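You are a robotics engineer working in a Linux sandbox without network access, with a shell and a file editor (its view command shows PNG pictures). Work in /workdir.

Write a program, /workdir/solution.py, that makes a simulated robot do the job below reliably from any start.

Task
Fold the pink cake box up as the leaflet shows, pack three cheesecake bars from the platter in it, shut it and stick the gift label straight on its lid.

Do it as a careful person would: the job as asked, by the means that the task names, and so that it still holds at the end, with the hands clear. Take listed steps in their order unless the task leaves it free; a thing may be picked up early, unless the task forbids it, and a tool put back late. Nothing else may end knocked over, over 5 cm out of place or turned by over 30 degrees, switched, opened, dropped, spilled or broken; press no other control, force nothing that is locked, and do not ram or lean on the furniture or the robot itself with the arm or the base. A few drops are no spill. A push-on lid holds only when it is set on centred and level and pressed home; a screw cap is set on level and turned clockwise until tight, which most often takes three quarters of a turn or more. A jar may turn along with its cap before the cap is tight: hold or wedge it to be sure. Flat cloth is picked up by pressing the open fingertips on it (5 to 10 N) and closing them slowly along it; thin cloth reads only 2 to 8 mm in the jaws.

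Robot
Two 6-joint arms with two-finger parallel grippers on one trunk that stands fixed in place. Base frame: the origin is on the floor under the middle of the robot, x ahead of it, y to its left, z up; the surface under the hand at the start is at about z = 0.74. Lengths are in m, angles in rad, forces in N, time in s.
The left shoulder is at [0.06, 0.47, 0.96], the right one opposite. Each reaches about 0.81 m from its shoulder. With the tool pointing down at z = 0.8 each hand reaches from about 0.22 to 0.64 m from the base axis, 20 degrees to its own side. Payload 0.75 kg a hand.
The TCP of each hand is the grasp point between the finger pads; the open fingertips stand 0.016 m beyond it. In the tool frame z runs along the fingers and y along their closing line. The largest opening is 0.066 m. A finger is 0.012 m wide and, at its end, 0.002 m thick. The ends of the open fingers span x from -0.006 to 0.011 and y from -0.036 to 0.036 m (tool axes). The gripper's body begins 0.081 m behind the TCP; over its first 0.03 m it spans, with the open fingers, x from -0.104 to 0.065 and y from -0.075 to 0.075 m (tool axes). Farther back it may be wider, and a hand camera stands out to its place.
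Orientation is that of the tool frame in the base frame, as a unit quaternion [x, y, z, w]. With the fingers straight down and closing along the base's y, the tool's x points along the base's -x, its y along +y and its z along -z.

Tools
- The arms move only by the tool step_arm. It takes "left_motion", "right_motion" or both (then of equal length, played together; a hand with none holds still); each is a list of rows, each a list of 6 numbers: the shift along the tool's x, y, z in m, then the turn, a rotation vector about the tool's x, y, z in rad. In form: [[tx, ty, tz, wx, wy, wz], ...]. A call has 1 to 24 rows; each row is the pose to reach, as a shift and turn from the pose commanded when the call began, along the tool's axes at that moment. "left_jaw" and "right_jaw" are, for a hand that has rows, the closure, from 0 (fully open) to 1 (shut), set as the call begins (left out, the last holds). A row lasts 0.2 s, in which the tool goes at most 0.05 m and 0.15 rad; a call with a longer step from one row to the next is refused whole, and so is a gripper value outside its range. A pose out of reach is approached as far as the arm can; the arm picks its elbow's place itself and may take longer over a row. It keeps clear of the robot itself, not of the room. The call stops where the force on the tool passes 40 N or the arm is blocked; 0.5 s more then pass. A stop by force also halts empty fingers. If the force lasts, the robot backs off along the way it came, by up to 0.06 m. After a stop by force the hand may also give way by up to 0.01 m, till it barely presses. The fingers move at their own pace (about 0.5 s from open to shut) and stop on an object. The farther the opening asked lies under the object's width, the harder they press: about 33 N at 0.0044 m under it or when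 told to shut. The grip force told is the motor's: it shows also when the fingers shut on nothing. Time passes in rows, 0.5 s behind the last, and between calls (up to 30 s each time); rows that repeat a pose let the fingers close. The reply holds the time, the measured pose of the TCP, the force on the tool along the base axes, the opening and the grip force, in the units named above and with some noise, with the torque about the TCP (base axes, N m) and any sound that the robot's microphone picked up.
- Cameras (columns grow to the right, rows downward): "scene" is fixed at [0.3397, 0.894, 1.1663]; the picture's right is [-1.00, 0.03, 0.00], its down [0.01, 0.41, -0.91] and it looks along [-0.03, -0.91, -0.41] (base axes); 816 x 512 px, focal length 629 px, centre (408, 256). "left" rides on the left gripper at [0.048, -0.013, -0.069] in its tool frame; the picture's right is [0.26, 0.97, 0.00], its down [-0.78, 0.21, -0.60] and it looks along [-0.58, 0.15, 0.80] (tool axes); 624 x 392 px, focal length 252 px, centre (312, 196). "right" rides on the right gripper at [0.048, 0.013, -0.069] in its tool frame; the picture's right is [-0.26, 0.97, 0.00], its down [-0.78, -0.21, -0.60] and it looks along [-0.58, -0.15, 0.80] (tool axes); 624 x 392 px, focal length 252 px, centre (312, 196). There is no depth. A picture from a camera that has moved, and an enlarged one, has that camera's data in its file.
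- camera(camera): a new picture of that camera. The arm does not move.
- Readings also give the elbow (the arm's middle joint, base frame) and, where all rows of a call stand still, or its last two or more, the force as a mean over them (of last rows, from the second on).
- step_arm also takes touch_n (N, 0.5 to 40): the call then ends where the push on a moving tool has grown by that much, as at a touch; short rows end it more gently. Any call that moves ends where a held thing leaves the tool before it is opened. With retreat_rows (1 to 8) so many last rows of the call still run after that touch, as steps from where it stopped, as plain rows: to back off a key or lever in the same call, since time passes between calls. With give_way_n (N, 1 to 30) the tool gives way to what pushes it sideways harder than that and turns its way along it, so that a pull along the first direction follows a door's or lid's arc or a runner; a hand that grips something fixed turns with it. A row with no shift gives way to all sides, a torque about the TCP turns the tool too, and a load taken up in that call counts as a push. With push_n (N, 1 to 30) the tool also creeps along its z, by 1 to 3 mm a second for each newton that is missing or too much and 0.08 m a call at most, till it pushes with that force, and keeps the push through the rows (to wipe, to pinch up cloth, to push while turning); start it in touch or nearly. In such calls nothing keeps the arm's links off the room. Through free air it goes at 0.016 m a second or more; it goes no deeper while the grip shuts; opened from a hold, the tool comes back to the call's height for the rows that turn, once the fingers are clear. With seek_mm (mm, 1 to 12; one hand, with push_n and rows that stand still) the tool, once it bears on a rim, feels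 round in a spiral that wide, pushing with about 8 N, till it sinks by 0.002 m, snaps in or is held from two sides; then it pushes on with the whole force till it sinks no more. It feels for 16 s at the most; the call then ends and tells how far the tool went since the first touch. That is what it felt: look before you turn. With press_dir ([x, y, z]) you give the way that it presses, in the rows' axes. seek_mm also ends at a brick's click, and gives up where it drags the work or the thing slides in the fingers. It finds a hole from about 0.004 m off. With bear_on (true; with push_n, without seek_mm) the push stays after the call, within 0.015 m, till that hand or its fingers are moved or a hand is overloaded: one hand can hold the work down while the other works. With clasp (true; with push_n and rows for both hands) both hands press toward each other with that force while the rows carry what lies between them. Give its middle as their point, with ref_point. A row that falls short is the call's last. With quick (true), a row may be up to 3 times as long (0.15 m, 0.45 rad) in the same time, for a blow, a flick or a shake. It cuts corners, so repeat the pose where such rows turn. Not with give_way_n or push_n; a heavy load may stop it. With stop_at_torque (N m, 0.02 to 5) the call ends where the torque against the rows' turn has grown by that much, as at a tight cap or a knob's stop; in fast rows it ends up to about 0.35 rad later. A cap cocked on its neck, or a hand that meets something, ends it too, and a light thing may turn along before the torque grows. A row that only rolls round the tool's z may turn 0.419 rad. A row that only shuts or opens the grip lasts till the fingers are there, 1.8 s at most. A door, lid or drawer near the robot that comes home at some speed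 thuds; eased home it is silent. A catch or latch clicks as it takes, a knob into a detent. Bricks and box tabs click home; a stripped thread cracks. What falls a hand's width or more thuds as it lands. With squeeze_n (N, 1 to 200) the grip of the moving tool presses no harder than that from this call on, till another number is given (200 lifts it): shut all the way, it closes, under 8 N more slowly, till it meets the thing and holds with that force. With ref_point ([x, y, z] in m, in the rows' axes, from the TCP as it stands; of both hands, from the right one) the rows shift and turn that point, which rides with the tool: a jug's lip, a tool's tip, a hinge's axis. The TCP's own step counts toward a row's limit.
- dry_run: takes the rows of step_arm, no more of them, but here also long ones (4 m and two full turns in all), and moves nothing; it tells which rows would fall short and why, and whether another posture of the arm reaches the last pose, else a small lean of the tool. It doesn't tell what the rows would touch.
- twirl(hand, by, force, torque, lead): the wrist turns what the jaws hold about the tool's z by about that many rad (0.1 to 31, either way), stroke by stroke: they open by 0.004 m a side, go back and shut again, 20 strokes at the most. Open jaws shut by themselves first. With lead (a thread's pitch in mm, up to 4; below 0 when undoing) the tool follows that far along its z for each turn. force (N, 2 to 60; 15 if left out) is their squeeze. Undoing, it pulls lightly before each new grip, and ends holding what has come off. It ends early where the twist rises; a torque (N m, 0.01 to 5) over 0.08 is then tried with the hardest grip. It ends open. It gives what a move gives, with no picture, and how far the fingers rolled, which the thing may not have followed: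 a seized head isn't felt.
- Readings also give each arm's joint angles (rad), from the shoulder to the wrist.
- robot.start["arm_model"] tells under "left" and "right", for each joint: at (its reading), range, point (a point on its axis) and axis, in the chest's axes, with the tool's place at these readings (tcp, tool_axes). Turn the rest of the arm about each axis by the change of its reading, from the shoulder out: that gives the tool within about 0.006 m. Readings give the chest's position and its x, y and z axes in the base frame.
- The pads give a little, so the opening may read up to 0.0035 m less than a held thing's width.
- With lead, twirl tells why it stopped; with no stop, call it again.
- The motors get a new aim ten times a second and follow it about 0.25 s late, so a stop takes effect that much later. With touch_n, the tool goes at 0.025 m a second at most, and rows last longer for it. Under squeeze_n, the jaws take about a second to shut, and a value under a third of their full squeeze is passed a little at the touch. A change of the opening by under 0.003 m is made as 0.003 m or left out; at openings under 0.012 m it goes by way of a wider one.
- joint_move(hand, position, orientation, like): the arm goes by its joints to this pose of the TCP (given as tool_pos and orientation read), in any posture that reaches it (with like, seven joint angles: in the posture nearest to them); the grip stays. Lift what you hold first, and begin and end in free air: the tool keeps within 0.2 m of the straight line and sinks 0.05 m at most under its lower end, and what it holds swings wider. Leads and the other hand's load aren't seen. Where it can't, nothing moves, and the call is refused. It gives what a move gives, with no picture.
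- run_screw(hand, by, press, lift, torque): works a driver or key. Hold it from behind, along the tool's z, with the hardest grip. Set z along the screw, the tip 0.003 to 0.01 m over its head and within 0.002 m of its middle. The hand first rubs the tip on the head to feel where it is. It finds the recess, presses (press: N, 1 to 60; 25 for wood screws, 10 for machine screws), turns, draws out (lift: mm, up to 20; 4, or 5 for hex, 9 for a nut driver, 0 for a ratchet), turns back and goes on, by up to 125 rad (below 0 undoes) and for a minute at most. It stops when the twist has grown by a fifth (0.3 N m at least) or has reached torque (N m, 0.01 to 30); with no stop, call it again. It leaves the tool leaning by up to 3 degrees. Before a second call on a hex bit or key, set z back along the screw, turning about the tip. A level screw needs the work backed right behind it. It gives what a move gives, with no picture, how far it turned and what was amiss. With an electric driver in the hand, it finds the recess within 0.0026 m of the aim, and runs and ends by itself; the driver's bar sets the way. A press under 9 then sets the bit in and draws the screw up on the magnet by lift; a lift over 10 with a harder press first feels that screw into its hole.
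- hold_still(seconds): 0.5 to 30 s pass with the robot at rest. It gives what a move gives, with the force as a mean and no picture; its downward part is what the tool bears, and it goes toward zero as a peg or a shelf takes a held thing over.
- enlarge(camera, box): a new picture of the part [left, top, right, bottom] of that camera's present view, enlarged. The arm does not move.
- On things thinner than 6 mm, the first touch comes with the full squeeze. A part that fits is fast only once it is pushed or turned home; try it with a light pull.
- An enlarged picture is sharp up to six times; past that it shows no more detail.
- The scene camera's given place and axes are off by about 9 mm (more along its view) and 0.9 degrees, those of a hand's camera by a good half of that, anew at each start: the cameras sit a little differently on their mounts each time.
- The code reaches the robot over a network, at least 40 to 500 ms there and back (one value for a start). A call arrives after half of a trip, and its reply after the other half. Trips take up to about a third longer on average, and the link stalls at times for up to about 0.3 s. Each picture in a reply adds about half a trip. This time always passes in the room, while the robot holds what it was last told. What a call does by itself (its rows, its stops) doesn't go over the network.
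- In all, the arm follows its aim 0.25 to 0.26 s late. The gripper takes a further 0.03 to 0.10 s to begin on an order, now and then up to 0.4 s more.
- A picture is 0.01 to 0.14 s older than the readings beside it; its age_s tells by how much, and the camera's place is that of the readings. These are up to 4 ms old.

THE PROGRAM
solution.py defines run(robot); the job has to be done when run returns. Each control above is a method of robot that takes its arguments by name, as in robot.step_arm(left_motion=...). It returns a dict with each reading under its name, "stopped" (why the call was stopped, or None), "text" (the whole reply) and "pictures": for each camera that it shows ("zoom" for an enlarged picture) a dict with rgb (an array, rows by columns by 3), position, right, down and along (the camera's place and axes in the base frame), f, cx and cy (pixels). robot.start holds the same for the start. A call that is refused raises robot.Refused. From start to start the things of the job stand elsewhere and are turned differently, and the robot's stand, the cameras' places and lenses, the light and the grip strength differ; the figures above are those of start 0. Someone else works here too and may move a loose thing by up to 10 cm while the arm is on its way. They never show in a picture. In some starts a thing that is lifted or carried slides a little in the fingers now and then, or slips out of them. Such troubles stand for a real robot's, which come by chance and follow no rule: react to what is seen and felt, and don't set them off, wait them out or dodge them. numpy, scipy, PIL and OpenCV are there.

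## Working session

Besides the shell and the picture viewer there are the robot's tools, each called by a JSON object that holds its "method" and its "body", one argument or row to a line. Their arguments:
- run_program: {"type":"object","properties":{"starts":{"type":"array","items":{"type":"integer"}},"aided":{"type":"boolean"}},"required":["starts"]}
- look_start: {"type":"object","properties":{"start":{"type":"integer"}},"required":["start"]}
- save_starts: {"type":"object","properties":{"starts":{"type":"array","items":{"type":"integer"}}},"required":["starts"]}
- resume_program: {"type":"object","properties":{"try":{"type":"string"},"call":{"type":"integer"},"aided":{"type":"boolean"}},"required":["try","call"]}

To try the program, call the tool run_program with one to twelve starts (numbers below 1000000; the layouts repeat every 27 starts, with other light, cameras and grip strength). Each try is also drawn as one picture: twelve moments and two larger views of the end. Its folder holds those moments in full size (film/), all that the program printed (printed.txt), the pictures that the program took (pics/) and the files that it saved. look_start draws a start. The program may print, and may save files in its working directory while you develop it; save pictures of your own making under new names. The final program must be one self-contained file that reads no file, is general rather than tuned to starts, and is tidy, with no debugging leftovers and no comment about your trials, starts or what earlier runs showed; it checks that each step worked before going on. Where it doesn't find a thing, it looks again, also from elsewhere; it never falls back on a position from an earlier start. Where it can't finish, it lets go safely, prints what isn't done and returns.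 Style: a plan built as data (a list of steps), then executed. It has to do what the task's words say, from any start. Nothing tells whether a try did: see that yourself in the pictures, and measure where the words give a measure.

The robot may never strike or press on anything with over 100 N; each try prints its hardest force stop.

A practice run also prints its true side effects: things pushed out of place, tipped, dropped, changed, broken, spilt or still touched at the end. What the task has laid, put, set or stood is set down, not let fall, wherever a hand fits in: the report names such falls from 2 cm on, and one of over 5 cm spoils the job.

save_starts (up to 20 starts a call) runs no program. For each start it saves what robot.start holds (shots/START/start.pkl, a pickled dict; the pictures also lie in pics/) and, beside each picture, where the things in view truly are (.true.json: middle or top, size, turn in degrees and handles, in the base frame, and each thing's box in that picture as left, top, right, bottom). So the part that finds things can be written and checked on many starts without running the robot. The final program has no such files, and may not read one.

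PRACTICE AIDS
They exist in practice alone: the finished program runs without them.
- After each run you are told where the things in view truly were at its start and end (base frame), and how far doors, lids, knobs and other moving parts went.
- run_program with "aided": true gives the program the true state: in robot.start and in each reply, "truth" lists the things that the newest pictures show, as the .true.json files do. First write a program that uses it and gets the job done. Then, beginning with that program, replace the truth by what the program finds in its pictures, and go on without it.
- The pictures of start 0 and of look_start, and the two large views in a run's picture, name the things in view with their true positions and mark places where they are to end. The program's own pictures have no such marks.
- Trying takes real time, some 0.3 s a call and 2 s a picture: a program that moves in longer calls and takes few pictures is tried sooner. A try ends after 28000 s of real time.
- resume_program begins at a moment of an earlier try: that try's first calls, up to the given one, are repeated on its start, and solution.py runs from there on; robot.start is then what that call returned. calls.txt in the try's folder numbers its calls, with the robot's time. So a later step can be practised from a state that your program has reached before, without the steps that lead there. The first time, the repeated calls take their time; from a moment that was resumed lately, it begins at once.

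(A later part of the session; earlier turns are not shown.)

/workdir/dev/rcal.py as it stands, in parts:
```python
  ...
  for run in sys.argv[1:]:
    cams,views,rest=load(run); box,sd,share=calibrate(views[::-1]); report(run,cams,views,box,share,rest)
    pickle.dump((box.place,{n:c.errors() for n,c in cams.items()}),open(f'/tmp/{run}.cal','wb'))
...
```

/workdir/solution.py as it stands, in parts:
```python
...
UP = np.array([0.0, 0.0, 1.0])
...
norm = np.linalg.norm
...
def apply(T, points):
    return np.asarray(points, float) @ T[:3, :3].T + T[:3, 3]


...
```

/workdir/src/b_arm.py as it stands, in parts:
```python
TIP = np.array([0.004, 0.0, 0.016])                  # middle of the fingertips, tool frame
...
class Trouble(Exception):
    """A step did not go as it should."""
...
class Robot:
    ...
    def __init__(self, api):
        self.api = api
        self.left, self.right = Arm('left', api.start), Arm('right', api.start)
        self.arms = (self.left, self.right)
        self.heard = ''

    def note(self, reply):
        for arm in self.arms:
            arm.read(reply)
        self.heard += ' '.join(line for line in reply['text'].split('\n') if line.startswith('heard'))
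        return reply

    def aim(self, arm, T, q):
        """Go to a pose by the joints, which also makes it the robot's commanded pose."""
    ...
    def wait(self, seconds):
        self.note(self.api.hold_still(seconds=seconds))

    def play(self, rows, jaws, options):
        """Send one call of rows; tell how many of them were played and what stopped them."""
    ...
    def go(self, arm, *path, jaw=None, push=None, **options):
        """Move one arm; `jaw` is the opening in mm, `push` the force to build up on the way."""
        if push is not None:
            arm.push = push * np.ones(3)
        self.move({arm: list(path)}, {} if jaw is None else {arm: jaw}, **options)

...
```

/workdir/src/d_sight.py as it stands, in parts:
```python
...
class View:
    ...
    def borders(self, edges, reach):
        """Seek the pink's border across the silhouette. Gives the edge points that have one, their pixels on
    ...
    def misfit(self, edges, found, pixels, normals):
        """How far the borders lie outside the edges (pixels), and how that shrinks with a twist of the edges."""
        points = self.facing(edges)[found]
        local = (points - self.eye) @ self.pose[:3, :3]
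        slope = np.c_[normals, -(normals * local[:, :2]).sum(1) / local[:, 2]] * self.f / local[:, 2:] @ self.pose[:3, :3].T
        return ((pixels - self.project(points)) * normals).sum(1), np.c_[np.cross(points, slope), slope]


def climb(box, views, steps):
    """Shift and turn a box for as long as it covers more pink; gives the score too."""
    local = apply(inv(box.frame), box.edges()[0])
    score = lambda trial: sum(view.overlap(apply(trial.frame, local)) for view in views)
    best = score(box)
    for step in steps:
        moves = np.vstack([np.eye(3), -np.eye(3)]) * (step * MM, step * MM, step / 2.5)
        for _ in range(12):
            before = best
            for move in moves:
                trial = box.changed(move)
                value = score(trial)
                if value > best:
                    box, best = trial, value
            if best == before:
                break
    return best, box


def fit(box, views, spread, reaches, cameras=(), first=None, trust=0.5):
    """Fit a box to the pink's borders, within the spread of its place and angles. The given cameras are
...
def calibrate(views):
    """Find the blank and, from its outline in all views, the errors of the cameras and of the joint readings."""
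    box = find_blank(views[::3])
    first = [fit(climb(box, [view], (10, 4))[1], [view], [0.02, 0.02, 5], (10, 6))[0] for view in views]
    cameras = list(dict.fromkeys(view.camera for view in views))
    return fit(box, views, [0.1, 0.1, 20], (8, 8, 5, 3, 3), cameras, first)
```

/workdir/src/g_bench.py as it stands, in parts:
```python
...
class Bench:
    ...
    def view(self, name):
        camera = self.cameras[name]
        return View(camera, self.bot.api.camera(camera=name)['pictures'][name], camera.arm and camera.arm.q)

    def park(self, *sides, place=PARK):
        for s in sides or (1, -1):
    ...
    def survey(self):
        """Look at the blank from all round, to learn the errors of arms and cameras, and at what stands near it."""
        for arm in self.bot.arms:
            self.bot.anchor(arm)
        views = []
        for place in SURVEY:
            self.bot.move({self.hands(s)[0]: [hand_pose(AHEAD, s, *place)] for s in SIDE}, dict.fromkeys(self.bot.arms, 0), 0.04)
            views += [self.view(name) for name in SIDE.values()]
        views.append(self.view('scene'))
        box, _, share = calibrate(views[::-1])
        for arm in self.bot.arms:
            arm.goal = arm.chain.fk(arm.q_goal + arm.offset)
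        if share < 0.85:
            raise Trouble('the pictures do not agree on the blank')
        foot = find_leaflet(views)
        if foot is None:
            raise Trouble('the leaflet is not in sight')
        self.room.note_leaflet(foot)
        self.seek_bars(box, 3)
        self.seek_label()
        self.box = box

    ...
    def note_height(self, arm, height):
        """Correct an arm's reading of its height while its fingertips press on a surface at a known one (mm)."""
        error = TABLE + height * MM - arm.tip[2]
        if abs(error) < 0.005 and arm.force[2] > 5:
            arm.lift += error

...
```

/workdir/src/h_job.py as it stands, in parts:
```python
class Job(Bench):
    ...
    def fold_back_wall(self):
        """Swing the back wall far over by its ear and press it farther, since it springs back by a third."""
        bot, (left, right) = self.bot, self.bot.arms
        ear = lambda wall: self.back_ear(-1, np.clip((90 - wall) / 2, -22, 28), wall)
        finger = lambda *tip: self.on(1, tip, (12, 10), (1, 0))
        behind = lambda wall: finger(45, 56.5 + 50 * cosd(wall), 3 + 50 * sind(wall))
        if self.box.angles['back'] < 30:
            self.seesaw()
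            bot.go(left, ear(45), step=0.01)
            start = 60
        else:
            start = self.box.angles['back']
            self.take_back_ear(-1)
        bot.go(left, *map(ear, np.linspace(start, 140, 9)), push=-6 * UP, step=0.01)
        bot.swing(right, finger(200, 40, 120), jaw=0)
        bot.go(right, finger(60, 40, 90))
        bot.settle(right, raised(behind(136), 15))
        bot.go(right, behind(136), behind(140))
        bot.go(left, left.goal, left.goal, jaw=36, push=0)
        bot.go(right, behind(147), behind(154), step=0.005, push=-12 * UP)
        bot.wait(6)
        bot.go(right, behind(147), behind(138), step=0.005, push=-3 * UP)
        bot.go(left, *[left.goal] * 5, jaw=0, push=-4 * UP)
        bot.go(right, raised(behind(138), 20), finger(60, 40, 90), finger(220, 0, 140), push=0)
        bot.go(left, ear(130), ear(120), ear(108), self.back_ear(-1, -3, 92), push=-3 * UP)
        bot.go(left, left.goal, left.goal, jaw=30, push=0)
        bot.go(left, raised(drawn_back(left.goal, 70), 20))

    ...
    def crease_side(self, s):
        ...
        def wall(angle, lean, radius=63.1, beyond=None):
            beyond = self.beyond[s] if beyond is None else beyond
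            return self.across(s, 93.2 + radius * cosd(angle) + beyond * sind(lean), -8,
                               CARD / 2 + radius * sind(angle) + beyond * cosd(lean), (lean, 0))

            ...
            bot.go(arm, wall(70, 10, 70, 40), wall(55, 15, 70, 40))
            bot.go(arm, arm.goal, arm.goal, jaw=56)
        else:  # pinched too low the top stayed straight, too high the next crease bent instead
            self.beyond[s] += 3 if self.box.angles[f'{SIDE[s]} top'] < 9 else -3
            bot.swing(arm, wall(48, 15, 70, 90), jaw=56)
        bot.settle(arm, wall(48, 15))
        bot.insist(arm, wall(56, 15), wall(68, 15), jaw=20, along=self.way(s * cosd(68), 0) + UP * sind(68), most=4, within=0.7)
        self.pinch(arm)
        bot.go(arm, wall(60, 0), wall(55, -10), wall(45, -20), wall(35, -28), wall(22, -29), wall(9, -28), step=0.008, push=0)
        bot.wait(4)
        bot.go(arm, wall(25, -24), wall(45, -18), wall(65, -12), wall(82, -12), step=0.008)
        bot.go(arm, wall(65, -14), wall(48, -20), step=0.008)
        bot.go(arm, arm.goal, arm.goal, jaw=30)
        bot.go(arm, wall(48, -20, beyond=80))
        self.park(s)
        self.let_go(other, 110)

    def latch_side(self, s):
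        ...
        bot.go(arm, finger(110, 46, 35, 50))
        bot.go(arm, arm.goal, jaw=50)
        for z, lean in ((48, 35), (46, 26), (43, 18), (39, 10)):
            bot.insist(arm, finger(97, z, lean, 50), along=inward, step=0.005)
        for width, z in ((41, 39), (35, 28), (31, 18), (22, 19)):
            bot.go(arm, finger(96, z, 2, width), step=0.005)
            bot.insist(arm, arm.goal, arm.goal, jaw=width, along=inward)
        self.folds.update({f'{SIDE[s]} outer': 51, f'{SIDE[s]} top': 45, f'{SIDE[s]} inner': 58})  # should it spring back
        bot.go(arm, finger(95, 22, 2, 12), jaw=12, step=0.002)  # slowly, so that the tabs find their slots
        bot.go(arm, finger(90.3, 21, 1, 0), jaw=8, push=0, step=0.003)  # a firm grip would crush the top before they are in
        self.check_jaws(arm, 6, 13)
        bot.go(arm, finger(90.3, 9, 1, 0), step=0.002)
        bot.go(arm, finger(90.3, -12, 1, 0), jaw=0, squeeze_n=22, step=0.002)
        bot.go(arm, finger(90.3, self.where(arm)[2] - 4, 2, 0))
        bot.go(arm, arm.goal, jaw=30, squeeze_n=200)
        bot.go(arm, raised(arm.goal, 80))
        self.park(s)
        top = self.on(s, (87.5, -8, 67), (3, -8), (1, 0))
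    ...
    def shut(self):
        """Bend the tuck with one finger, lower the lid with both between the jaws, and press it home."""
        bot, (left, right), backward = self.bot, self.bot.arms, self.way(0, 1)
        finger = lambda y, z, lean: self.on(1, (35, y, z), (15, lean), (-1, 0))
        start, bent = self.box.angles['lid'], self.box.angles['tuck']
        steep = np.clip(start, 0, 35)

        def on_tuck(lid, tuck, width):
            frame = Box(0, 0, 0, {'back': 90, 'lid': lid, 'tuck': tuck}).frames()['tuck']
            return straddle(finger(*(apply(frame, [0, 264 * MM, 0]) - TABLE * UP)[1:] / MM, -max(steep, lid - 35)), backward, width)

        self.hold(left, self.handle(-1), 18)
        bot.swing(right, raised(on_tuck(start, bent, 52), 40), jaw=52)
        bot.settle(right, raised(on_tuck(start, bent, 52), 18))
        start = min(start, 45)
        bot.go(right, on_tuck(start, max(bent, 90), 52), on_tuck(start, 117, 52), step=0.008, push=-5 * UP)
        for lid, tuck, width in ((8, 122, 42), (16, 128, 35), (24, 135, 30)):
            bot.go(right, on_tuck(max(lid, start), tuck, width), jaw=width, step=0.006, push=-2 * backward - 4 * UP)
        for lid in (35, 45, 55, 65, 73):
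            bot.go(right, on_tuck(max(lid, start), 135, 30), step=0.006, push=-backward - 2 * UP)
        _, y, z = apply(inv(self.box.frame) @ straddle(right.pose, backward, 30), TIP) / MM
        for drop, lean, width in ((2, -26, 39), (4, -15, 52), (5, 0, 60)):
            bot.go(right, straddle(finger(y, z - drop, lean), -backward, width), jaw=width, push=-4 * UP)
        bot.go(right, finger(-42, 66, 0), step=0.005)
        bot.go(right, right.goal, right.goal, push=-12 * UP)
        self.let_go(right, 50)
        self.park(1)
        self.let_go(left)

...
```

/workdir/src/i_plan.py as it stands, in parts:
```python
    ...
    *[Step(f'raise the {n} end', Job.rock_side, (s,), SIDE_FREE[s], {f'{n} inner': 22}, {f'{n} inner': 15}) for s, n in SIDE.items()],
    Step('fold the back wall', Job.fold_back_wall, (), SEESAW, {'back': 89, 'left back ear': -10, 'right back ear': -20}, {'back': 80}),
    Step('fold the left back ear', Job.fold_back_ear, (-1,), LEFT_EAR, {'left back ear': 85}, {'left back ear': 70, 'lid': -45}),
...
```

```bash
cd /workdir; python3 - <<'E'
import sys; sys.path.insert(0,'dev'); from sub import sub
sub('src/h_job.py',('''wall(35, -28), wall(22, -29), wall(9, -28), step=0.008, push=0)
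        bot.wait(4)
        bot.go(arm, wall(25, -24), wall(45, -18), wall(65, -12), wall(82, -12), step=0.008)
        bot.go(arm, wall(65, -14), wall(48, -20), step=0.008)
''','''wall(35, -28), wall(25, -28), step=0.008, push=0)
        bot.wait(4)
        bot.go(arm, wall(36, -22), wall(44, -15))
'''),('wall(48, -20, beyond=80)','wall(44, -15, beyond=80)'),
('''        bot.go(arm, finger(95, 22, 2, 12), jaw=12, step=0.002)  # slowly, so that the tabs find their slots
''',''),
('''        bot.go(right, behind(147), behind(154), step=0.005, push=-12 * UP)
        bot.wait(6)
''','''        bot.go(right, behind(148), behind(155), behind(161), step=0.005, push=-14 * UP)
        bot.wait(6)
'''),
('''step=0.006, push=-backward - 2 * UP)
''','''step=0.006, push=-backward - 2 * UP)
            if norm(right.tip - apply(right.goal, TIP)) > 0.028:
                raise Trouble('the lid is caught')
'''),
('''press it farther, since it springs back by a third."""''','''press it farther, since it springs back by a third.
        Were it to lean back, its ears would stand too high for the side walls to latch over them."""'''))
sub('src/g_bench.py',('abs(error) < 0.005','abs(error) < 0.009'),
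('''        camera = self.cameras[name]
''','''        camera = self.cameras[name]
        if not self.bot.rested:  # a picture is older than the readings beside it
            self.bot.wait(0.7)
'''))
sub('src/b_arm.py',("        self.heard = ''\n","        self.heard, self.rested = '', True\n"),
('''        return reply

    def aim''','''        self.rested = False
        return reply

    def aim'''),
('''seconds=seconds))
''','''seconds=seconds))
        self.rested = True
'''))
sub('src/d_sight.py',('''    return fit(box, views, [0.1, 0.1, 20], (8, 8, 5, 3, 3), cameras, first)
''','''    box, _, share = fit(box, views, [0.1, 0.1, 20], (8, 8, 5, 3, 3), cameras, first)
    worst = max(views, key=lambda view: view.discord(box))
    if worst.discord(box) > 1.2:
        box, _, share = fit(box, [view for view in views if view is not worst], [0.1, 0.1, 20], (8, 5, 3, 3), cameras)
    return box, share
'''),
('''

def climb(''','''
    def discord(self, box):
        """The median of that misfit, or nought where little of the box is seen."""
        edges = box.edges()
        miss = self.misfit(edges, *self.borders(edges, 5)[:3])[0]
        return np.median(np.abs(miss)) if len(miss) > 20 else 0


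def climb('''))
sub('src/g_bench.py',('box, _, share = calibrate','box, share = calibrate'))
sub('dev/rcal.py',('box,sd,share=calibrate','box,share=calibrate'))
sub('src/i_plan.py',("{'back': 89, 'left back ear'","{'back': 92, 'left back ear'"))
E
python3 dev/rcal.py 094_start28 | cut -c1-150; sh mk.sh; rm -f log.txt; grep -n "behind(161)" solution.py; cat mk.sh; cat src/f_room.py src/e_things.py | head -330
```

```text
094_start28 box err [ 7.66 -6.71 -1.98] 0.96
   left [-1.85 -0.82  7.91  0.24 -0.44  0.05  1.81  0.44 -0.45 -0.97 -5.67 -1.83]
    run [-6.51 -5.53  7.83 -0.15 -0.15  0.5   1.77 -1.46  1.53 -0.76 -6.15 -1.42]
   right [ 3.65  3.42 -0.36 -0.53 -0.33  0.44 -2.65 -0.18  0.36  2.77  1.74  4.04]
    run [ 4.02  3.45 -0.21 -0.53 -0.44  0.57 -1.88 -0.23  0.43  2.79  1.71  3.91]
   scene [-20.27  -3.35  -2.81   0.32   0.67   0.76]
   rms left [0.3  0.59 0.35 0.31 0.3  2.51 0.45] [109, 39, 124, 114, 96, 46, 100]
   rms right [0.21 0.11 0.3  0.22 0.23 0.27 0.21] [78, 39, 77, 114, 86, 144, 108]
   bar [ 17. -17.]
1256:        bot.go(right, behind(148), behind(155), behind(161), step=0.005, push=-14 * UP)
cd /workdir && cat src/[a-i]_*.py > final.py && if [ "$1" = final ]; then cp final.py solution.py; else cat final.py src/dev.py > solution.py; fi && python3 -c "import solution"


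class Room:
    """What stands round the box, as upright blocks: a frame, half the length and width, and two heights."""

    def __init__(self):
        self.blocks = {'robot': [(np.eye(4), (0.165, 1), 0.02, 0.125), (np.eye(4), (0.085, 1), -1, 1)]}

    def note_leaflet(self, foot):
        self.blocks['leaflet'] = [(foot @ pose([0.2, 0, 0]), (0.2, 0.3), -1, 0.1)]

    def note_label(self, label):
        self.blocks['feeder'] = [(label @ pose([0, 0.038, 0]), (0.06, 0.06), -1, 0.085), (label, LABEL / 2 * MM, 0.06, 0.085)]

    def note_bars(self, bars):
        self.blocks['platter'] = [(bar, (0.058, 0.045), -1, 0.045) for bar in bars]

    def clearance(self, points):
        """The least level distance from the blocks of each set of points."""
        gaps, height = [], points[..., 2] - TABLE
        for frame, half, low, high in sum(self.blocks.values(), []):
            x, y = np.moveaxis(np.abs((points[..., :2] - frame[:2, 3]) @ frame[:2, :2]) - half, -1, 0)
            gap = np.hypot(np.maximum(x, 0), np.maximum(y, 0)) + np.minimum(np.maximum(x, y), 0)
            gaps.append(np.where((height > low) & (height < high), gap, 1).min(-1))
        return np.min(gaps, axis=0)

    def station(self, box, need):
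        """Where the box is best put for a step, or None if it stands well enough."""
        places = np.stack(np.meshgrid(*map(np.linspace, need.low, need.high, (13, 15, 9))), -1).reshape(-1, 3)
        places = np.vstack([places, [*box.place[:2], -90 + wrap(box.place[2] + 90)]])
        gaps = np.minimum(self.clearance(placed(np.vstack([bulk(box), np.array(need.hands) * MM]), places)), 0.02)
        best = (gaps + 3 * np.minimum(gaps - 0.005, 0) - 0.12 * norm((places - need.best) * LEVER, axis=1))[:-1].argmax()
        within = (np.abs(places[-1] - np.clip(places[-1], need.low, need.high)) < (0.007, 0.007, 2)).all()
        return None if within and gaps[-1] > min(gaps[best] - 0.006, 0.008) else places[best]

    def route(self, box, goal):
        """Frames that lead the box to a place, turning it the way round that keeps it the clearest."""
        side = np.arange(-12, 13) * 0.01
        offsets = np.stack(np.meshgrid(side, side, [0], indexing='ij'), -1)[:, :, 0]
        gaps = self.clearance(plane(slice(-0.2, 1, 0.005), slice(-0.8, 0.8, 0.005), TABLE)[:, :, None])
        points, sweep, routes = bulk(box), wrap(goal[2] - box.place[2]), []
        for sweep in [sweep] + [sweep - 360 * np.sign(sweep)] * int(abs(sweep) > 100):
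            end = np.r_[goal[:2], box.place[2] + sweep]
            line = np.linspace(box.place, end, 3 + int(norm((end - box.place) * LEVER) / 0.012))
            totals = [1e9 * norm(offsets, axis=2)]
            for place in line[1:]:
                cells = (placed(points, place + offsets.reshape(-1, 3))[..., 1::-1] + (0.8, 0.2)) / 0.005
                crowding = np.maximum(0.02 - sample(gaps, cells).min(1), 0).reshape(totals[0].shape)
                totals.append(minimum_filter(totals[-1], 3) + 1 + (crowding / 0.003) ** 2 + (norm(offsets, axis=2) / 0.05) ** 2)
            way = [offsets[12, 12]]
            for total in totals[-2::-1]:
                near = np.abs(offsets - way[0]).max(2) < 0.015
                way.insert(0, offsets[near][total[near].argmin()])
            way[1:-1] = gaussian_filter1d(np.array(way), 1, axis=0)[1:-1]
            routes.append((totals[-1][12, 12], line + way))
        return [Box(*place).frame for place in min(routes, key=lambda route: route[0])[1]]

    def grips(self, box, route):
        """Two spots on the flat card by which the left and the right hand can drag it farthest along a route,
        and the number of the route's frames that they are good for."""
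        spots = flat_spots(box)
        tips = np.array([apply(frame, spots) for frame in route])
        x, y = tips[..., 0], tips[..., 1]
        free = (self.clearance(tips[:, :, None] + UPRIGHT_HAND) > 0.012) & (x > 0.27)
        left, right = (free & (np.hypot(x - 0.06, y + s * 0.47) < 0.58) for s in (-1, 1))
        apart = y[:, :, None] - y[:, None]
        count = np.logical_and.accumulate(left[:, :, None] & right[:, None] & (apart > 0.18)).sum(0)
        worth = count + np.minimum(apart[0], 0.3) - 0.5 * norm(spots[:, None] + spots[None], axis=2)
        pair = np.unravel_index(worth.argmax(), worth.shape)
        return spots[list(pair)] / MM, count[pair]


LEVER = np.array([1, 1, 0.003])  # metres that the box's rim goes with each of x, y and yaw
UPRIGHT_HAND = np.array([(x, y * s, z) for x, y, z in ((-25, 30, 40), (25, 30, 40), (-26, 75, 78), (22, 75, 78), (-77, 25, 78),
                                                       (104, 21, 101)) for s in (-1, 1)]) * MM


def placed(points, places):
    """Points of the box, for the box at each of these places."""
    x, y, yaw = np.moveaxis(places, -1, 0)[..., None]
    u, v, w = points.T
    return np.stack(np.broadcast_arrays(x + u * cosd(yaw) - v * sind(yaw), y + u * sind(yaw) + v * cosd(yaw), TABLE + w), -1)


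def bulk(box):
    """Points on the edges of the box as it is folded, in its own frame."""
    return apply(inv(box.frame), box.edges()[0][::4])


def flat_spots(box):
    """Spots well within the panels that lie on the table, and away from those that are raised."""
    frames, edges = box.frames(), apply(inv(box.frame), box.edges()[0])
    mask = np.zeros((600, 600), np.uint8)
    for name, panel in PANELS.items():
        if frames[name][2, 2] > cosd(10):
            cv2.fillPoly(mask, [np.round(panel[3]).astype(np.int32) + 300], 1)
    inner = cv2.erode(cv2.dilate(mask, disc(5)), disc(45))
    spots = np.array([(x, y, 0) for x in range(-195, 196, 15) for y in range(-90, 271, 15) if inner[y + 300, x + 300]]) * MM
    raised = edges[edges[:, 2] > 0.012]
    return spots[(norm(spots[:, None, :2] - raised[:, :2], axis=2) > 0.025 + 0.8 * raised[:, 2]).all(1)]


BAR = np.array([86, 40, 25])  # mm
LABEL = np.array([70, 90])
BAR_TOP, FEEDER_TOP = 0.771, 0.815


def flat(x, y, z, yaw):
    return pose([x, y, z], turn(UP * np.radians(yaw)))


def yaw_of(T):
    return np.degrees(np.arctan2(T[1, 0], T[0, 0]))


def plane(x, y, z):
    """A grid of level points, from two slices."""
    x, y = np.mgrid[x, y]
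    return np.dstack([x, y, np.full(x.shape, z)])


def bar_print(x, y):
    """A red top with three dots of cream."""
    return (np.abs(x) < BAR[0] / 2) & (np.abs(y) < BAR[1] / 2) & (np.hypot(np.abs(np.abs(x) - 13.5) - 13.5, y) > 7.5)


def label_print(x, y):
    """A red border, and a red headline toward y."""
    border = np.abs(np.maximum(np.abs(x) - 31, np.abs(y) - 41)) < 1.5
    return 0.6 * border + ((np.abs(x) < 25) & (np.abs(y - 25) < 3.5))


def stuck_print(x, y):
    """The pink lid round the white label."""
    return (np.abs(x) > LABEL[0] / 2) | (np.abs(y) > LABEL[1] / 2)


# How red a thing is from point to point, half its size (mm), the blush that counts as red, the match that will do.
Pattern = namedtuple('Pattern', 'red half full least')
BAR_PATTERN = Pattern(bar_print, (48, 24), 0.25, 0.75)
LABEL_PATTERN = Pattern(label_print, (34, 44), 0.1, 0.72)
STUCK_PATTERN = Pattern(stuck_print, (46, 50), 0.2, 0.72)


def square(half, step):
    return plane(*[slice(-step * round(h / step), step * (round(h / step) + 0.5), step) for h in half], 0)


def peaks(view, pattern, centre, reach, yaws, step):
    """The best matches of a pattern, with their frames, in the plane of a frame and within a reach (mm) of it."""
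    x, y, _ = square(pattern.half, step).transpose(2, 0, 1)
    template = cv2.GaussianBlur(pattern.red(x, y).astype(np.float32), (0, 0), 1.5 / step)
    template = unit(template - template.mean())
    spots, image, found = square(np.add(pattern.half, reach), step), np.clip(view.blush / pattern.full, -0.2, 1), []
    mean = lambda values: cv2.blur(values, template.shape[::-1])
    for yaw in yaws:
        frame = centre @ flat(0, 0, 0, yaw)
        seen = sample(image, view.project(apply(frame, spots * MM)))
        score = cv2.filter2D(seen, -1, template) / np.sqrt((mean(seen ** 2) - mean(seen) ** 2 + 0.005) * template.size)
        score *= np.abs(spots).max(2) <= reach
        best = (score == maximum_filter(score, round(30 / step))) & (score > 0.8 * pattern.least)
        found += [(value, frame @ pose(spot * MM)) for value, spot in zip(score[best], spots[best])]
    return sorted(found, key=lambda peak: -peak[0])


def find(view, pattern, centre, reach, yaws):
    """The frames of the things with this pattern, the best match first."""
    things, tried = [], []
    for _, guess in peaks(view, pattern, centre, reach, yaws, 2.5):
        if not near(guess, tried) and len(tried) < 6:
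            tried.append(guess)
            things += [frame for score, frame in peaks(view, pattern, guess, 4, np.arange(-4, 4.1, 0.5), 0.5)[:1]
                       if score > pattern.least]
    return things


def near(frame, others, distance=0.03):
    return any(norm(frame[:2, 3] - other[:2, 3]) < distance for other in others)


def find_bars(view):
    return find(view, BAR_PATTERN, flat(0.45, 0.35, BAR_TOP, 0), 380, range(0, 180, 6))


def find_label(view):
    return find(view, LABEL_PATTERN, flat(0.45, -0.35, FEEDER_TOP, -90), 300, range(-70, 71, 5))


def find_leaflet(views):
    """A frame on the shadow where the leaflet's stand meets the table, with x pointing away, or None."""
    spots = plane(slice(0.5, 0.86, 0.002), slice(-0.3, 0.3, 0.004), TABLE)
    shade = count = 0
    for view in views:
        pixels = view.project(spots)
        light = cv2.blur(sample(view.light, pixels), (3, 2))
        clear = cv2.erode((sample(view.clear, pixels) > 0.9).astype(np.uint8), np.ones((15, 3)))
        dip = np.minimum(np.roll(light, 6, 0), np.roll(light, -5, 0)) - light
        shade, count = shade + clear * np.clip(dip, -0.05, 0.1), count + clear
    shade = shade / (count + 0.5)
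    rows, columns = np.indices(shade.shape)
    lines = [(sample(shade, np.dstack([columns, rows + slope * spots[..., 1] / 0.002])).mean(1), slope)
             for slope in np.arange(-0.25, 0.25, 0.01)]
    depth, slope = max(lines, key=lambda line: line[0].max())
    return flat(spots[depth.argmax(), 0, 0] - 0.003, 0, TABLE, -np.degrees(np.arctan(slope))) if depth.max() > 0.01 else None
```

```bash
cd /workdir; cat > devcfg.py <<'E'
STOP = 99; LIMIT = 5400; PEEK = ['fold_back_wall:1257']; HOOK = ''
E
sed -n 1257p solution.py
```

```text
        bot.wait(6)
```

{"method": "run_program", "body": {
  "starts": [93,56,92,28,111,112,113,114,116,117,118,121],
  "aided": true
}}

```text
start 93: the program ran to its end; ended at 2606 s after 1307 calls; force stops 0; side effects: none; picture: runs/100_start93/film.png
truly, at the start (base frame, m): pink cake box middle [0.359, 0.03, 0.741], turned -119.0 degrees; cheesecake bar middle [0.355, 0.311, 0.758], turned 13.0 degrees; pink cake box inside top [0.362, 0.028, 0.743], turned -119.0 degrees; cheesecake bar middle [0.341, 0.388, 0.758], turned 8.0 degrees; cheesecake bar middle [0.327, 0.465, 0.758], turned 12.0 degrees; gift label middle [0.554, -0.308, 0.815], turned -93.0 degrees; platter middle [0.341, 0.388, 0.743], turned 10.0 degrees; pink cake box left front ear middle [0.338, 0.172, 0.741], turned to -0.0 degrees (shut 90.0, open 0.0); pink cake box right outer wall middle [0.299, -0.08, 0.741], turned to -0.0 degrees (shut 90.0, open 0.0); pink cake box left inner wall middle [0.452, 0.2, 0.741], turned to 0.0 degrees (shut 90.0, open 0.0); pink cake box right front ear middle [0.228, -0.03, 0.741], turned to -0.0 degrees (shut 90.0, open 0.0); pink cake box left wall top middle [0.436, 0.17,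 0.741], turned to 0.0 degrees (shut 90.0, open 0.0); pink cake box right wall top middle [0.282, -0.111, 0.741], turned to 0.0 degrees (shut 90.0, open 0.0); pink cake box front wall middle [0.282, 0.072, 0.741], turned to 0.0 degrees (shut 90.0, open 0.0); pink cake box left outer wall middle [0.419, 0.139, 0.741], turned to -0.0 degrees (shut 90.0, open 0.0); pink cake box right inner wall middle [0.265, -0.141, 0.741], turned to 0.0 degrees (shut 90.0, open 0.0)
truly, at the end (base frame, m): gift label middle [0.416, 0.008, 0.804], turned -90.0 degrees; pink cake box left wall top middle [0.415, 0.116, 0.805], turned to 86.8 degrees (shut 90.0, open 0.0); platter middle [0.341, 0.388, 0.743], turned 10.0 degrees; pink cake box left outer wall middle [0.415, 0.119, 0.773], turned to 89.6 degrees (shut 90.0, open 0.0); pink cake box right wall top middle [0.412, -0.064, 0.805], turned to 82.1 degrees (shut 90.0, open 0.0); pink cake box left lid wing middle [0.416, 0.108, 0.779], turned to 89.1 degrees (shut 90.0, open 0.0); pink cake box left inner wall middle [0.415, 0.112, 0.774], turned to 92.6 degrees (shut 90.0, open 0.0); pink cake box right outer wall middle [0.412, -0.068, 0.773], turned to 89.6 degrees (shut 90.0, open 0.0); pink cake box right inner wall middle [0.412, -0.061, 0.774], turned to 97.2 degrees (shut 90.0, open 0.0); pink cake box lid middle [0.414, 0.026, 0.802], turned to 91.4 degrees (shut 90.0, open 0.0); pink cake box front wall middle [0.356, 0.027, 0.773], turned to 89.4 degrees (shut 90.0, open 0.0); label feeder middle [0.592, -0.311, 0.777], turned -93.0 degrees
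truly, parts that move: pink cake box left front ear turns from 90 (shut) to 0 (open) degrees: -0 at the start, -18.1 to 145.6 on the way, 89.5 at the end; pink cake box right outer wall turns from 90 (shut) to 0 (open) degrees: -0 at the start, -0.2 to 90.4 on the way, 89.6 at the end; pink cake box left inner wall turns from 90 (shut) to 0 (open) degrees: 0 at the start, 0 to 110.7 on the way, 92.6 at the end; pink cake box right front ear turns from 90 (shut) to 0 (open) degrees: -0 at the start, -38.5 to 147.4 on the way, 89.5 at the end; pink cake box left wall top turns from 90 (shut) to 0 (open) degrees: 0 at the start, -2.9 to 87.6 on the way, 86.8 at the end; pink cake box right wall top turns from 90 (shut) to 0 (open) degrees: 0 at the start, -4.1 to 83.5 on the way, 82.1 at the end; pink cake box front wall turns from 90 (shut) to 0 (open) degrees: 0 at the start, 0 to 151.1 on the way, 89.4 at the end; pink cake box left outer wall turns from 90 (shut) to 0 (open) degrees: -0 at the start, -0.1 to 90.4 on the way, 89.6 at the end
END step 25 t=2606 real 3563 | F=89 B=91 lid=91 T=88 LFE=90 LBE=90 LW=89 LO=90 LT=87 LI=93 RFE=90 RBE=90 RW=94 RO=90 RT=82 RI=97 | 0.350 0.004 -86 tilt 0

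start 56: the program ran to its end; ended at 2312 s after 1229 calls; force stops 1, the hardest at 40 N; side effects: none; picture: runs/100_start56/film.png
truly, at the start (base frame, m): pink cake box middle [0.498, 0.003, 0.741], turned 109.0 degrees; cheesecake bar middle [0.336, 0.481, 0.758], turned -50.0 degrees; pink cake box inside top [0.494, 0.002, 0.743], turned 109.0 degrees; cheesecake bar middle [0.278, 0.428, 0.758], turned -45.0 degrees; cheesecake bar middle [0.394, 0.533, 0.758], turned -46.0 degrees; gift label middle [0.426, -0.362, 0.815], turned -67.0 degrees; pink cake box right lid wing middle [0.298, 0.044, 0.741], turned to 0.0 degrees (shut 90.0, open 0.0); pink cake box lid middle [0.334, -0.055, 0.741], turned to -0.0 degrees (shut 90.0, open 0.0); pink cake box tuck flap middle [0.256, -0.082, 0.741], turned to -0.0 degrees (shut 90.0, open 0.0); pink cake box right back ear middle [0.378, 0.083, 0.741], turned to 0.0 degrees (shut 90.0, open 0.0); pink cake box back wall middle [0.415, -0.026, 0.741], turned to -0.0 degrees (shut 90.0, open 0.0); pink cake box left lid wing middle [0.368, -0.154, 0.741], turned to 0.0 degrees (shut 90.0, open 0.0); pink cake box right outer wall middle [0.457, 0.121, 0.741], turned to -0.0 degrees (shut 90.0, open 0.0); pink cake box right inner wall middle [0.434, 0.186, 0.741], turned to 0.0 degrees (shut 90.0, open 0.0); platter middle [0.336, 0.481, 0.743], turned -48.0 degrees; pink cake box right wall top middle [0.445, 0.154, 0.741], turned to 0.0 degrees (shut 90.0, open 0.0)
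truly, at the end (base frame, m): gift label middle [0.411, 0.005, 0.804], turned -87.0 degrees; pink cake box left wall top middle [0.409, 0.109, 0.805], turned to 85.6 degrees (shut 90.0, open 0.0); pink cake box left outer wall middle [0.409, 0.113, 0.773], turned to 89.6 degrees (shut 90.0, open 0.0); pink cake box left lid wing middle [0.41, 0.101, 0.779], turned to 89.1 degrees (shut 90.0, open 0.0); pink cake box left inner wall middle [0.409, 0.105, 0.774], turned to 93.7 degrees (shut 90.0, open 0.0); pink cake box right wall top middle [0.411, -0.071, 0.805], turned to 86.5 degrees (shut 90.0, open 0.0); label feeder middle [0.461, -0.347, 0.777], turned -67.0 degrees; pink cake box right outer wall middle [0.411, -0.074, 0.773], turned to 89.6 degrees (shut 90.0, open 0.0); pink cake box right inner wall middle [0.411, -0.067, 0.774], turned to 92.8 degrees (shut 90.0, open 0.0); pink cake box right lid wing middle [0.412, -0.061, 0.779], turned to 94.7 degrees (shut 90.0, open 0.0); pink cake box lid middle [0.411, 0.019, 0.803], turned to 91.0 degrees (shut 90.0, open 0.0); pink cake box front wall middle [0.353, 0.018, 0.773], turned to 89.3 degrees (shut 90.0, open 0.0); platter middle [0.336, 0.481, 0.743], turned -48.0 degrees
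truly, parts that move: pink cake box right lid wing turns from 90 (shut) to 0 (open) degrees: 0 at the start, 0 to 172 on the way, 94.7 at the end; pink cake box lid turns from 90 (shut) to 0 (open) degrees: -0 at the start, -9.2 to 91.5 on the way, 91 at the end; pink cake box tuck flap turns from 90 (shut) to 0 (open) degrees: -0 at the start, -0 to 134.8 on the way, 88.6 at the end; pink cake box right back ear turns from 90 (shut) to 0 (open) degrees: 0 at the start, -31.3 to 139.4 on the way, 89.5 at the end; pink cake box back wall turns from 90 (shut) to 0 (open) degrees: -0 at the start, -0.6 to 149.3 on the way, 91.1 at the end; pink cake box left lid wing turns from 90 (shut) to 0 (open) degrees: 0 at the start, 0 to 172 on the way, 89.1 at the end; pink cake box right outer wall turns from 90 (shut) to 0 (open) degrees: -0 at the start, -0.2 to 90.4 on the way, 89.6 at the end; pink cake box right inner wall turns from 90 (shut) to 0 (open) degrees: 0 at the start, -0.1 to 110.7 on the way, 92.8 at the end
raise the front wall more: a move fell short: stopped in row 1 (left hand): the force on the tool passed its limit at 40 N (the readings are from after the stop); the commanded pose is now the measured one
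END step 25 t=2312 real 3298 | F=89 B=91 lid=91 T=89 LFE=90 LBE=90 LW=89 LO=90 LT=86 LI=94 RFE=90 RBE=90 RW=95 RO=90 RT=86 RI=93 | 0.338 0.004 -92 tilt 0

start 92: the program ran to its end; ended at 1361 s after 824 calls; force stops 7, the hardest at 43 N; side effects: none; picture: runs/100_start92/film.png
truly, at the start (base frame, m): pink cake box middle [0.348, -0.013, 0.741], turned -92.0 degrees; cheesecake bar middle [0.357, 0.469, 0.758], turned 18.0 degrees; pink cake box inside top [0.352, -0.013, 0.743], turned -92.0 degrees; cheesecake bar middle [0.401, 0.319, 0.758], turned 19.0 degrees; cheesecake bar middle [0.379, 0.394, 0.758], turned 14.0 degrees; gift label middle [0.408, -0.407, 0.815], turned -116.0 degrees; pink cake box right outer wall middle [0.344, -0.138, 0.741], turned to -0.0 degrees (shut 90.0, open 0.0); pink cake box right wall top middle [0.343, -0.173, 0.741], turned to 0.0 degrees (shut 90.0, open 0.0); pink cake box right back ear middle [0.431, -0.131, 0.741], turned to 0.0 degrees (shut 90.0, open 0.0); pink cake box right front ear middle [0.258, -0.125, 0.741], turned to -0.0 degrees (shut 90.0, open 0.0); pink cake box back wall middle [0.436, -0.016, 0.741], turned to -0.0 degrees (shut 90.0, open 0.0); pink cake box front wall middle [0.26, -0.01, 0.741], turned to 0.0 degrees (shut 90.0, open 0.0); pink cake box right inner wall middle [0.342, -0.207, 0.741], turned to 0.0 degrees (shut 90.0, open 0.0); pink cake box right lid wing middle [0.519, -0.124, 0.741], turned to 0.0 degrees (shut 90.0, open 0.0); pink cake box lid middle [0.522, -0.019, 0.741], turned to -0.0 degrees (shut 90.0, open 0.0); platter middle [0.379, 0.394, 0.743], turned 16.0 degrees
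truly, at the end (base frame, m): pink cake box middle [0.328, 0.012, 0.741], turned -92.0 degrees; cheesecake bar middle [0.357, 0.469, 0.758], turned 18.0 degrees; pink cake box inside top [0.332, 0.012, 0.743], turned -92.0 degrees; cheesecake bar middle [0.401, 0.319, 0.758], turned 19.0 degrees; cheesecake bar middle [0.379, 0.394, 0.758], turned 14.0 degrees; gift label middle [0.408, -0.407, 0.815], turned -116.0 degrees; pink cake box right lid wing middle [0.385, -0.095, 0.86], turned to 0.0 degrees (shut 90.0, open 0.0); pink cake box left lid wing middle [0.392, 0.116, 0.86], turned to 0.0 degrees (shut 90.0, open 0.0); pink cake box right inner wall middle [0.322, -0.174, 0.762], turned to 41.2 degrees (shut 90.0, open 0.0); pink cake box left wall top middle [0.331, 0.103, 0.805], turned to 86.1 degrees (shut 90.0, open 0.0); pink cake box right wall top middle [0.323, -0.147, 0.742], turned to -0.7 degrees (shut 90.0, open 0.0); pink cake box left front ear middle [0.298, 0.104, 0.772], turned to 89.5 degrees (shut 90.0, open 0.0); pink cake box left outer wall middle [0.331, 0.106, 0.773], turned to 89.6 degrees (shut 90.0, open 0.0); pink cake box left inner wall middle [0.331, 0.099, 0.774], turned to 93.2 degrees (shut 90.0, open 0.0); pink cake box right back ear middle [0.366, -0.098, 0.772], turned to 38.5 degrees (shut 90.0, open 0.0); pink cake box right front ear middle [0.292, -0.08, 0.772], turned to 81.6 degrees (shut 90.0, open 0.0)
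truly, parts that move: pink cake box right outer wall turns from 90 (shut) to 0 (open) degrees: -0 at the start, -0.2 to 8.8 on the way, 0.1 at the end; pink cake box right wall top turns from 90 (shut) to 0 (open) degrees: 0 at the start, -4.2 to 11 on the way, -0.7 at the end; pink cake box right back ear turns from 90 (shut) to 0 (open) degrees: 0 at the start, -50.8 to 51.6 on the way, 38.5 at the end; pink cake box right front ear turns from 90 (shut) to 0 (open) degrees: -0 at the start, -28.6 to 139.1 on the way, 81.6 at the end; pink cake box back wall turns from 90 (shut) to 0 (open) degrees: -0 at the start, -0.4 to 154.9 on the way, 87.8 at the end; pink cake box front wall turns from 90 (shut) to 0 (open) degrees: 0 at the start, 0 to 148.7 on the way, 88.4 at the end; pink cake box right inner wall turns from 90 (shut) to 0 (open) degrees: 0 at the start, 0 to 80.1 on the way, 41.2 at the end; pink cake box right lid wing turns from 90 (shut) to 0 (open) degrees: 0 at the start, 0 to 0.1 on the way, 0 at the end
crease the right wall: a move fell short: stopped in row 13 (left hand): the force on the tool passed its limit at 43 N (the readings are from after the stop); the commanded pose is now the measured one
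drawing back: a move fell short: stopped in row 2 (left hand): the force on the tool passed its limit at 40 N (the readings are from after the stop); the commanded pose is now the measured one
crease the right wall: a move fell short: stopped in row 11 (left hand): the force on the tool passed its limit at 43 N (the readings are from after the stop); the commanded pose is now the measured one
crease the right wall: a move fell short: stopped in row 13 (left hand): the force on the tool passed its limit at 42 N (the readings are from after the stop); the commanded pose is now the measured one
drawing back: a move fell short: stopped in row 2 (left hand): the force on the tool passed its limit at 40 N (the readings are from after the stop); the commanded pose is now the measured one
crease the right wall: a move fell short: stopped in row 12 (left hand): the force on the tool passed its limit at 43 N (the readings are from after the stop); the commanded pose is now the measured one
drawing back: a move fell short: stopped in row 2 (left hand): the force on the tool passed its limit at 40 N (the readings are from after the stop); the commanded pose is now the measured one
FAILED 13 crease the right wall it did not work in 4 tries
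END step 13 t=1362 real 1740 | F=88 B=88 LFE=90 LBE=90 LO=90 LT=86 LI=93 RFE=82 RBE=38 RI=41 | 0.328 0.012 -92 tilt 0

start 28: the program ran to its end; ended at 1380 s after 754 calls; force stops 4, the hardest at 43 N; side effects: none; picture: runs/100_start28/film.png
truly, at the start (base frame, m): pink cake box middle [0.31, 0.004, 0.741], turned -55.0 degrees; cheesecake bar middle [0.54, 0.376, 0.758], turned 85.0 degrees; pink cake box inside top [0.314, 0.006, 0.743], turned -55.0 degrees; cheesecake bar middle [0.462, 0.379, 0.758], turned 89.0 degrees; cheesecake bar middle [0.618, 0.372, 0.758], turned 90.0 degrees; gift label middle [0.458, -0.262, 0.815], turned -83.0 degrees; pink cake box right outer wall middle [0.381, -0.099, 0.741], turned to -0.0 degrees (shut 90.0, open 0.0); pink cake box right wall top middle [0.401, -0.128, 0.741], turned to 0.0 degrees (shut 90.0, open 0.0); pink cake box right front ear middle [0.304, -0.14, 0.741], turned to -0.0 degrees (shut 90.0, open 0.0); pink cake box right back ear middle [0.447, -0.042, 0.741], turned to 0.0 degrees (shut 90.0, open 0.0); pink cake box front wall middle [0.238, -0.046, 0.741], turned to 0.0 degrees (shut 90.0, open 0.0); pink cake box back wall middle [0.383, 0.054, 0.741], turned to -0.0 degrees (shut 90.0, open 0.0); pink cake box right inner wall middle [0.42, -0.156, 0.741], turned to 0.0 degrees (shut 90.0, open 0.0); pink cake box right lid wing middle [0.514, 0.017, 0.741], turned to 0.0 degrees (shut 90.0, open 0.0); pink cake box lid middle [0.454, 0.103, 0.741], turned to -0.0 degrees (shut 90.0, open 0.0); pink cake box left outer wall middle [0.239, 0.107, 0.741], turned to -0.0 degrees (shut 90.0, open 0.0)
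truly, at the end (base frame, m): pink cake box middle [0.339, 0.025, 0.741], turned -92.0 degrees; cheesecake bar middle [0.54, 0.376, 0.758], turned 85.0 degrees; pink cake box inside top [0.343, 0.025, 0.743], turned -92.0 degrees; cheesecake bar middle [0.462, 0.379, 0.758], turned 89.0 degrees; cheesecake bar middle [0.618, 0.372, 0.758], turned 90.0 degrees; gift label middle [0.458, -0.262, 0.815], turned -83.0 degrees; pink cake box left lid wing middle [0.404, 0.128, 0.86], turned to 0.1 degrees (shut 90.0, open 0.0); pink cake box right lid wing middle [0.396, -0.083, 0.86], turned to 0.1 degrees (shut 90.0, open 0.0); pink cake box right inner wall middle [0.333, -0.145, 0.775], turned to 41.7 degrees (shut 90.0, open 0.0); pink cake box left wall top middle [0.343, 0.115, 0.805], turned to 86.9 degrees (shut 90.0, open 0.0); pink cake box left front ear middle [0.311, 0.116, 0.772], turned to 89.5 degrees (shut 90.0, open 0.0); pink cake box left outer wall middle [0.343, 0.118, 0.773], turned to 89.5 degrees (shut 90.0, open 0.0); pink cake box left inner wall middle [0.343, 0.111, 0.774], turned to 92.5 degrees (shut 90.0, open 0.0); pink cake box right wall top middle [0.333, -0.134, 0.744], turned to 33.4 degrees (shut 90.0, open 0.0); pink cake box tuck flap middle [0.404, 0.022, 0.942], turned to -0.0 degrees (shut 90.0, open 0.0); pink cake box right front ear middle [0.303, -0.067, 0.772], turned to 82.5 degrees (shut 90.0, open 0.0)
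truly, parts that move: pink cake box right outer wall turns from 90 (shut) to 0 (open) degrees: -0 at the start, -0.1 to 8.6 on the way, 8.6 at the end; pink cake box right wall top turns from 90 (shut) to 0 (open) degrees: 0 at the start, -3.5 to 46 on the way, 33.4 at the end; pink cake box right front ear turns from 90 (shut) to 0 (open) degrees: -0 at the start, -26.3 to 140.5 on the way, 82.5 at the end; pink cake box right back ear turns from 90 (shut) to 0 (open) degrees: 0 at the start, -55.7 to 51.3 on the way, 37.4 at the end; pink cake box front wall turns from 90 (shut) to 0 (open) degrees: 0 at the start, 0 to 147.5 on the way, 88.4 at the end; pink cake box back wall turns from 90 (shut) to 0 (open) degrees: -0 at the start, -0.5 to 156.3 on the way, 87.9 at the end; pink cake box right inner wall turns from 90 (shut) to 0 (open) degrees: 0 at the start, -0.1 to 80.8 on the way, 41.7 at the end; pink cake box right lid wing turns from 90 (shut) to 0 (open) degrees: 0 at the start, 0 to 0.2 on the way, 0.1 at the end
crease the right wall: a move fell short: stopped in row 12 (left hand): the force on the tool passed its limit at 43 N (the readings are from after the stop); the commanded pose is now the measured one
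crease the right wall: a move fell short: stopped in row 11 (left hand): the force on the tool passed its limit at 42 N (the readings are from after the stop); the commanded pose is now the measured one
crease the right wall: a move fell short: stopped in row 13 (left hand): the force on the tool passed its limit at 43 N (the readings are from after the stop); the commanded pose is now the measured one
crease the right wall: a move fell short: stopped in row 18 (left hand): the force on the tool passed its limit at 42 N (the readings are from after the stop); the commanded pose is now the measured one
FAILED 13 crease the right wall it did not work in 4 tries
END step 13 t=1380 real 1705 | F=88 B=88 LFE=90 LBE=90 LO=90 LT=87 LI=92 RFE=82 RBE=37 RO=9 RT=33 RI=42 | 0.339 0.025 -92 tilt 0

start 111: the program ran to its end; ended at 2093 s after 1309 calls; force stops 0; side effects: cb bar1 broken; picture: runs/100_start111/film.png
truly, at the start (base frame, m): pink cake box middle [0.36, -0.051, 0.741], turned -117.0 degrees; cheesecake bar middle [0.347, 0.299, 0.758], turned 162.0 degrees; pink cake box inside top [0.363, -0.053, 0.743], turned -117.0 degrees; cheesecake bar middle [0.4, 0.446, 0.758], turned 163.0 degrees; cheesecake bar middle [0.373, 0.372, 0.758], turned 158.0 degrees; gift label middle [0.426, -0.352, 0.815], turned -114.0 degrees; pink cake box front wall middle [0.282, -0.011, 0.741], turned to 0.0 degrees (shut 90.0, open 0.0); pink cake box back wall middle [0.438, -0.091, 0.741], turned to -0.0 degrees (shut 90.0, open 0.0); pink cake box right outer wall middle [0.303, -0.162, 0.741], turned to -0.0 degrees (shut 90.0, open 0.0); pink cake box right front ear middle [0.23, -0.114, 0.741], turned to -0.0 degrees (shut 90.0, open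 0.0); pink cake box left outer wall middle [0.417, 0.06, 0.741], turned to -0.0 degrees (shut 90.0, open 0.0); pink cake box left front ear middle [0.335, 0.091, 0.741], turned to -0.0 degrees (shut 90.0, open 0.0); pink cake box right back ear middle [0.384, -0.193, 0.741], turned to 0.0 degrees (shut 90.0, open 0.0); pink cake box right wall top middle [0.287, -0.193, 0.741], turned to 0.0 degrees (shut 90.0, open 0.0); pink cake box left back ear middle [0.489, 0.012, 0.741], turned to 0.0 degrees (shut 90.0, open 0.0); pink cake box left wall top middle [0.433, 0.091, 0.741], turned to 0.0 degrees (shut 90.0, open 0.0)
truly, at the end (base frame, m): gift label middle [0.409, -0.003, 0.804], turned -90.0 degrees; pink cake box left wall top middle [0.408, 0.111, 0.805], turned to 85.4 degrees (shut 90.0, open 0.0); pink cake box left outer wall middle [0.408, 0.114, 0.773], turned to 89.6 degrees (shut 90.0, open 0.0); pink cake box right wall top middle [0.406, -0.07, 0.805], turned to 86.8 degrees (shut 90.0, open 0.0); platter middle [0.373, 0.372, 0.743], turned 160.0 degrees; pink cake box left lid wing middle [0.409, 0.103, 0.779], turned to 89.2 degrees (shut 90.0, open 0.0); pink cake box left inner wall middle [0.408, 0.107, 0.774], turned to 93.9 degrees (shut 90.0, open 0.0); label feeder middle [0.461, -0.367, 0.777], turned -114.0 degrees; pink cake box right outer wall middle [0.406, -0.073, 0.773], turned to 89.6 degrees (shut 90.0, open 0.0); pink cake box right inner wall middle [0.406, -0.066, 0.774], turned to 92.5 degrees (shut 90.0, open 0.0); pink cake box lid middle [0.408, 0.021, 0.802], turned to 91.4 degrees (shut 90.0, open 0.0); pink cake box front wall middle [0.35, 0.021, 0.773], turned to 89.4 degrees (shut 90.0, open 0.0)
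truly, parts that move: pink cake box front wall turns from 90 (shut) to 0 (open) degrees: 0 at the start, 0 to 149.8 on the way, 89.4 at the end; pink cake box back wall turns from 90 (shut) to 0 (open) degrees: -0 at the start, -1.2 to 149.9 on the way, 91 at the end; pink cake box right outer wall turns from 90 (shut) to 0 (open) degrees: -0 at the start, -0.2 to 90.4 on the way, 89.6 at the end; pink cake box right front ear turns from 90 (shut) to 0 (open) degrees: -0 at the start, -33.5 to 146.7 on the way, 89.5 at the end; pink cake box left outer wall turns from 90 (shut) to 0 (open) degrees: -0 at the start, -0.3 to 90 on the way, 89.6 at the end; pink cake box left front ear turns from 90 (shut) to 0 (open) degrees: -0 at the start, -15.7 to 147.4 on the way, 89.5 at the end; pink cake box right back ear turns from 90 (shut) to 0 (open) degrees: 0 at the start, -33.5 to 141.3 on the way, 89.5 at the end; pink cake box right wall top turns from 90 (shut) to 0 (open) degrees: 0 at the start, -2.7 to 88.6 on the way, 86.8 at the end
END step 25 t=2093 real 2942 | F=89 B=91 lid=91 T=88 LFE=90 LBE=90 LW=89 LO=90 LT=85 LI=94 RFE=90 RBE=90 RW=97 RO=90 RT=87 RI=92 | 0.344 0.004 -90 tilt 0

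start 112: the program ran to its end; ended at 1530 s after 860 calls; force stops 4, the hardest at 47 N; side effects: none; picture: runs/100_start112/film.png
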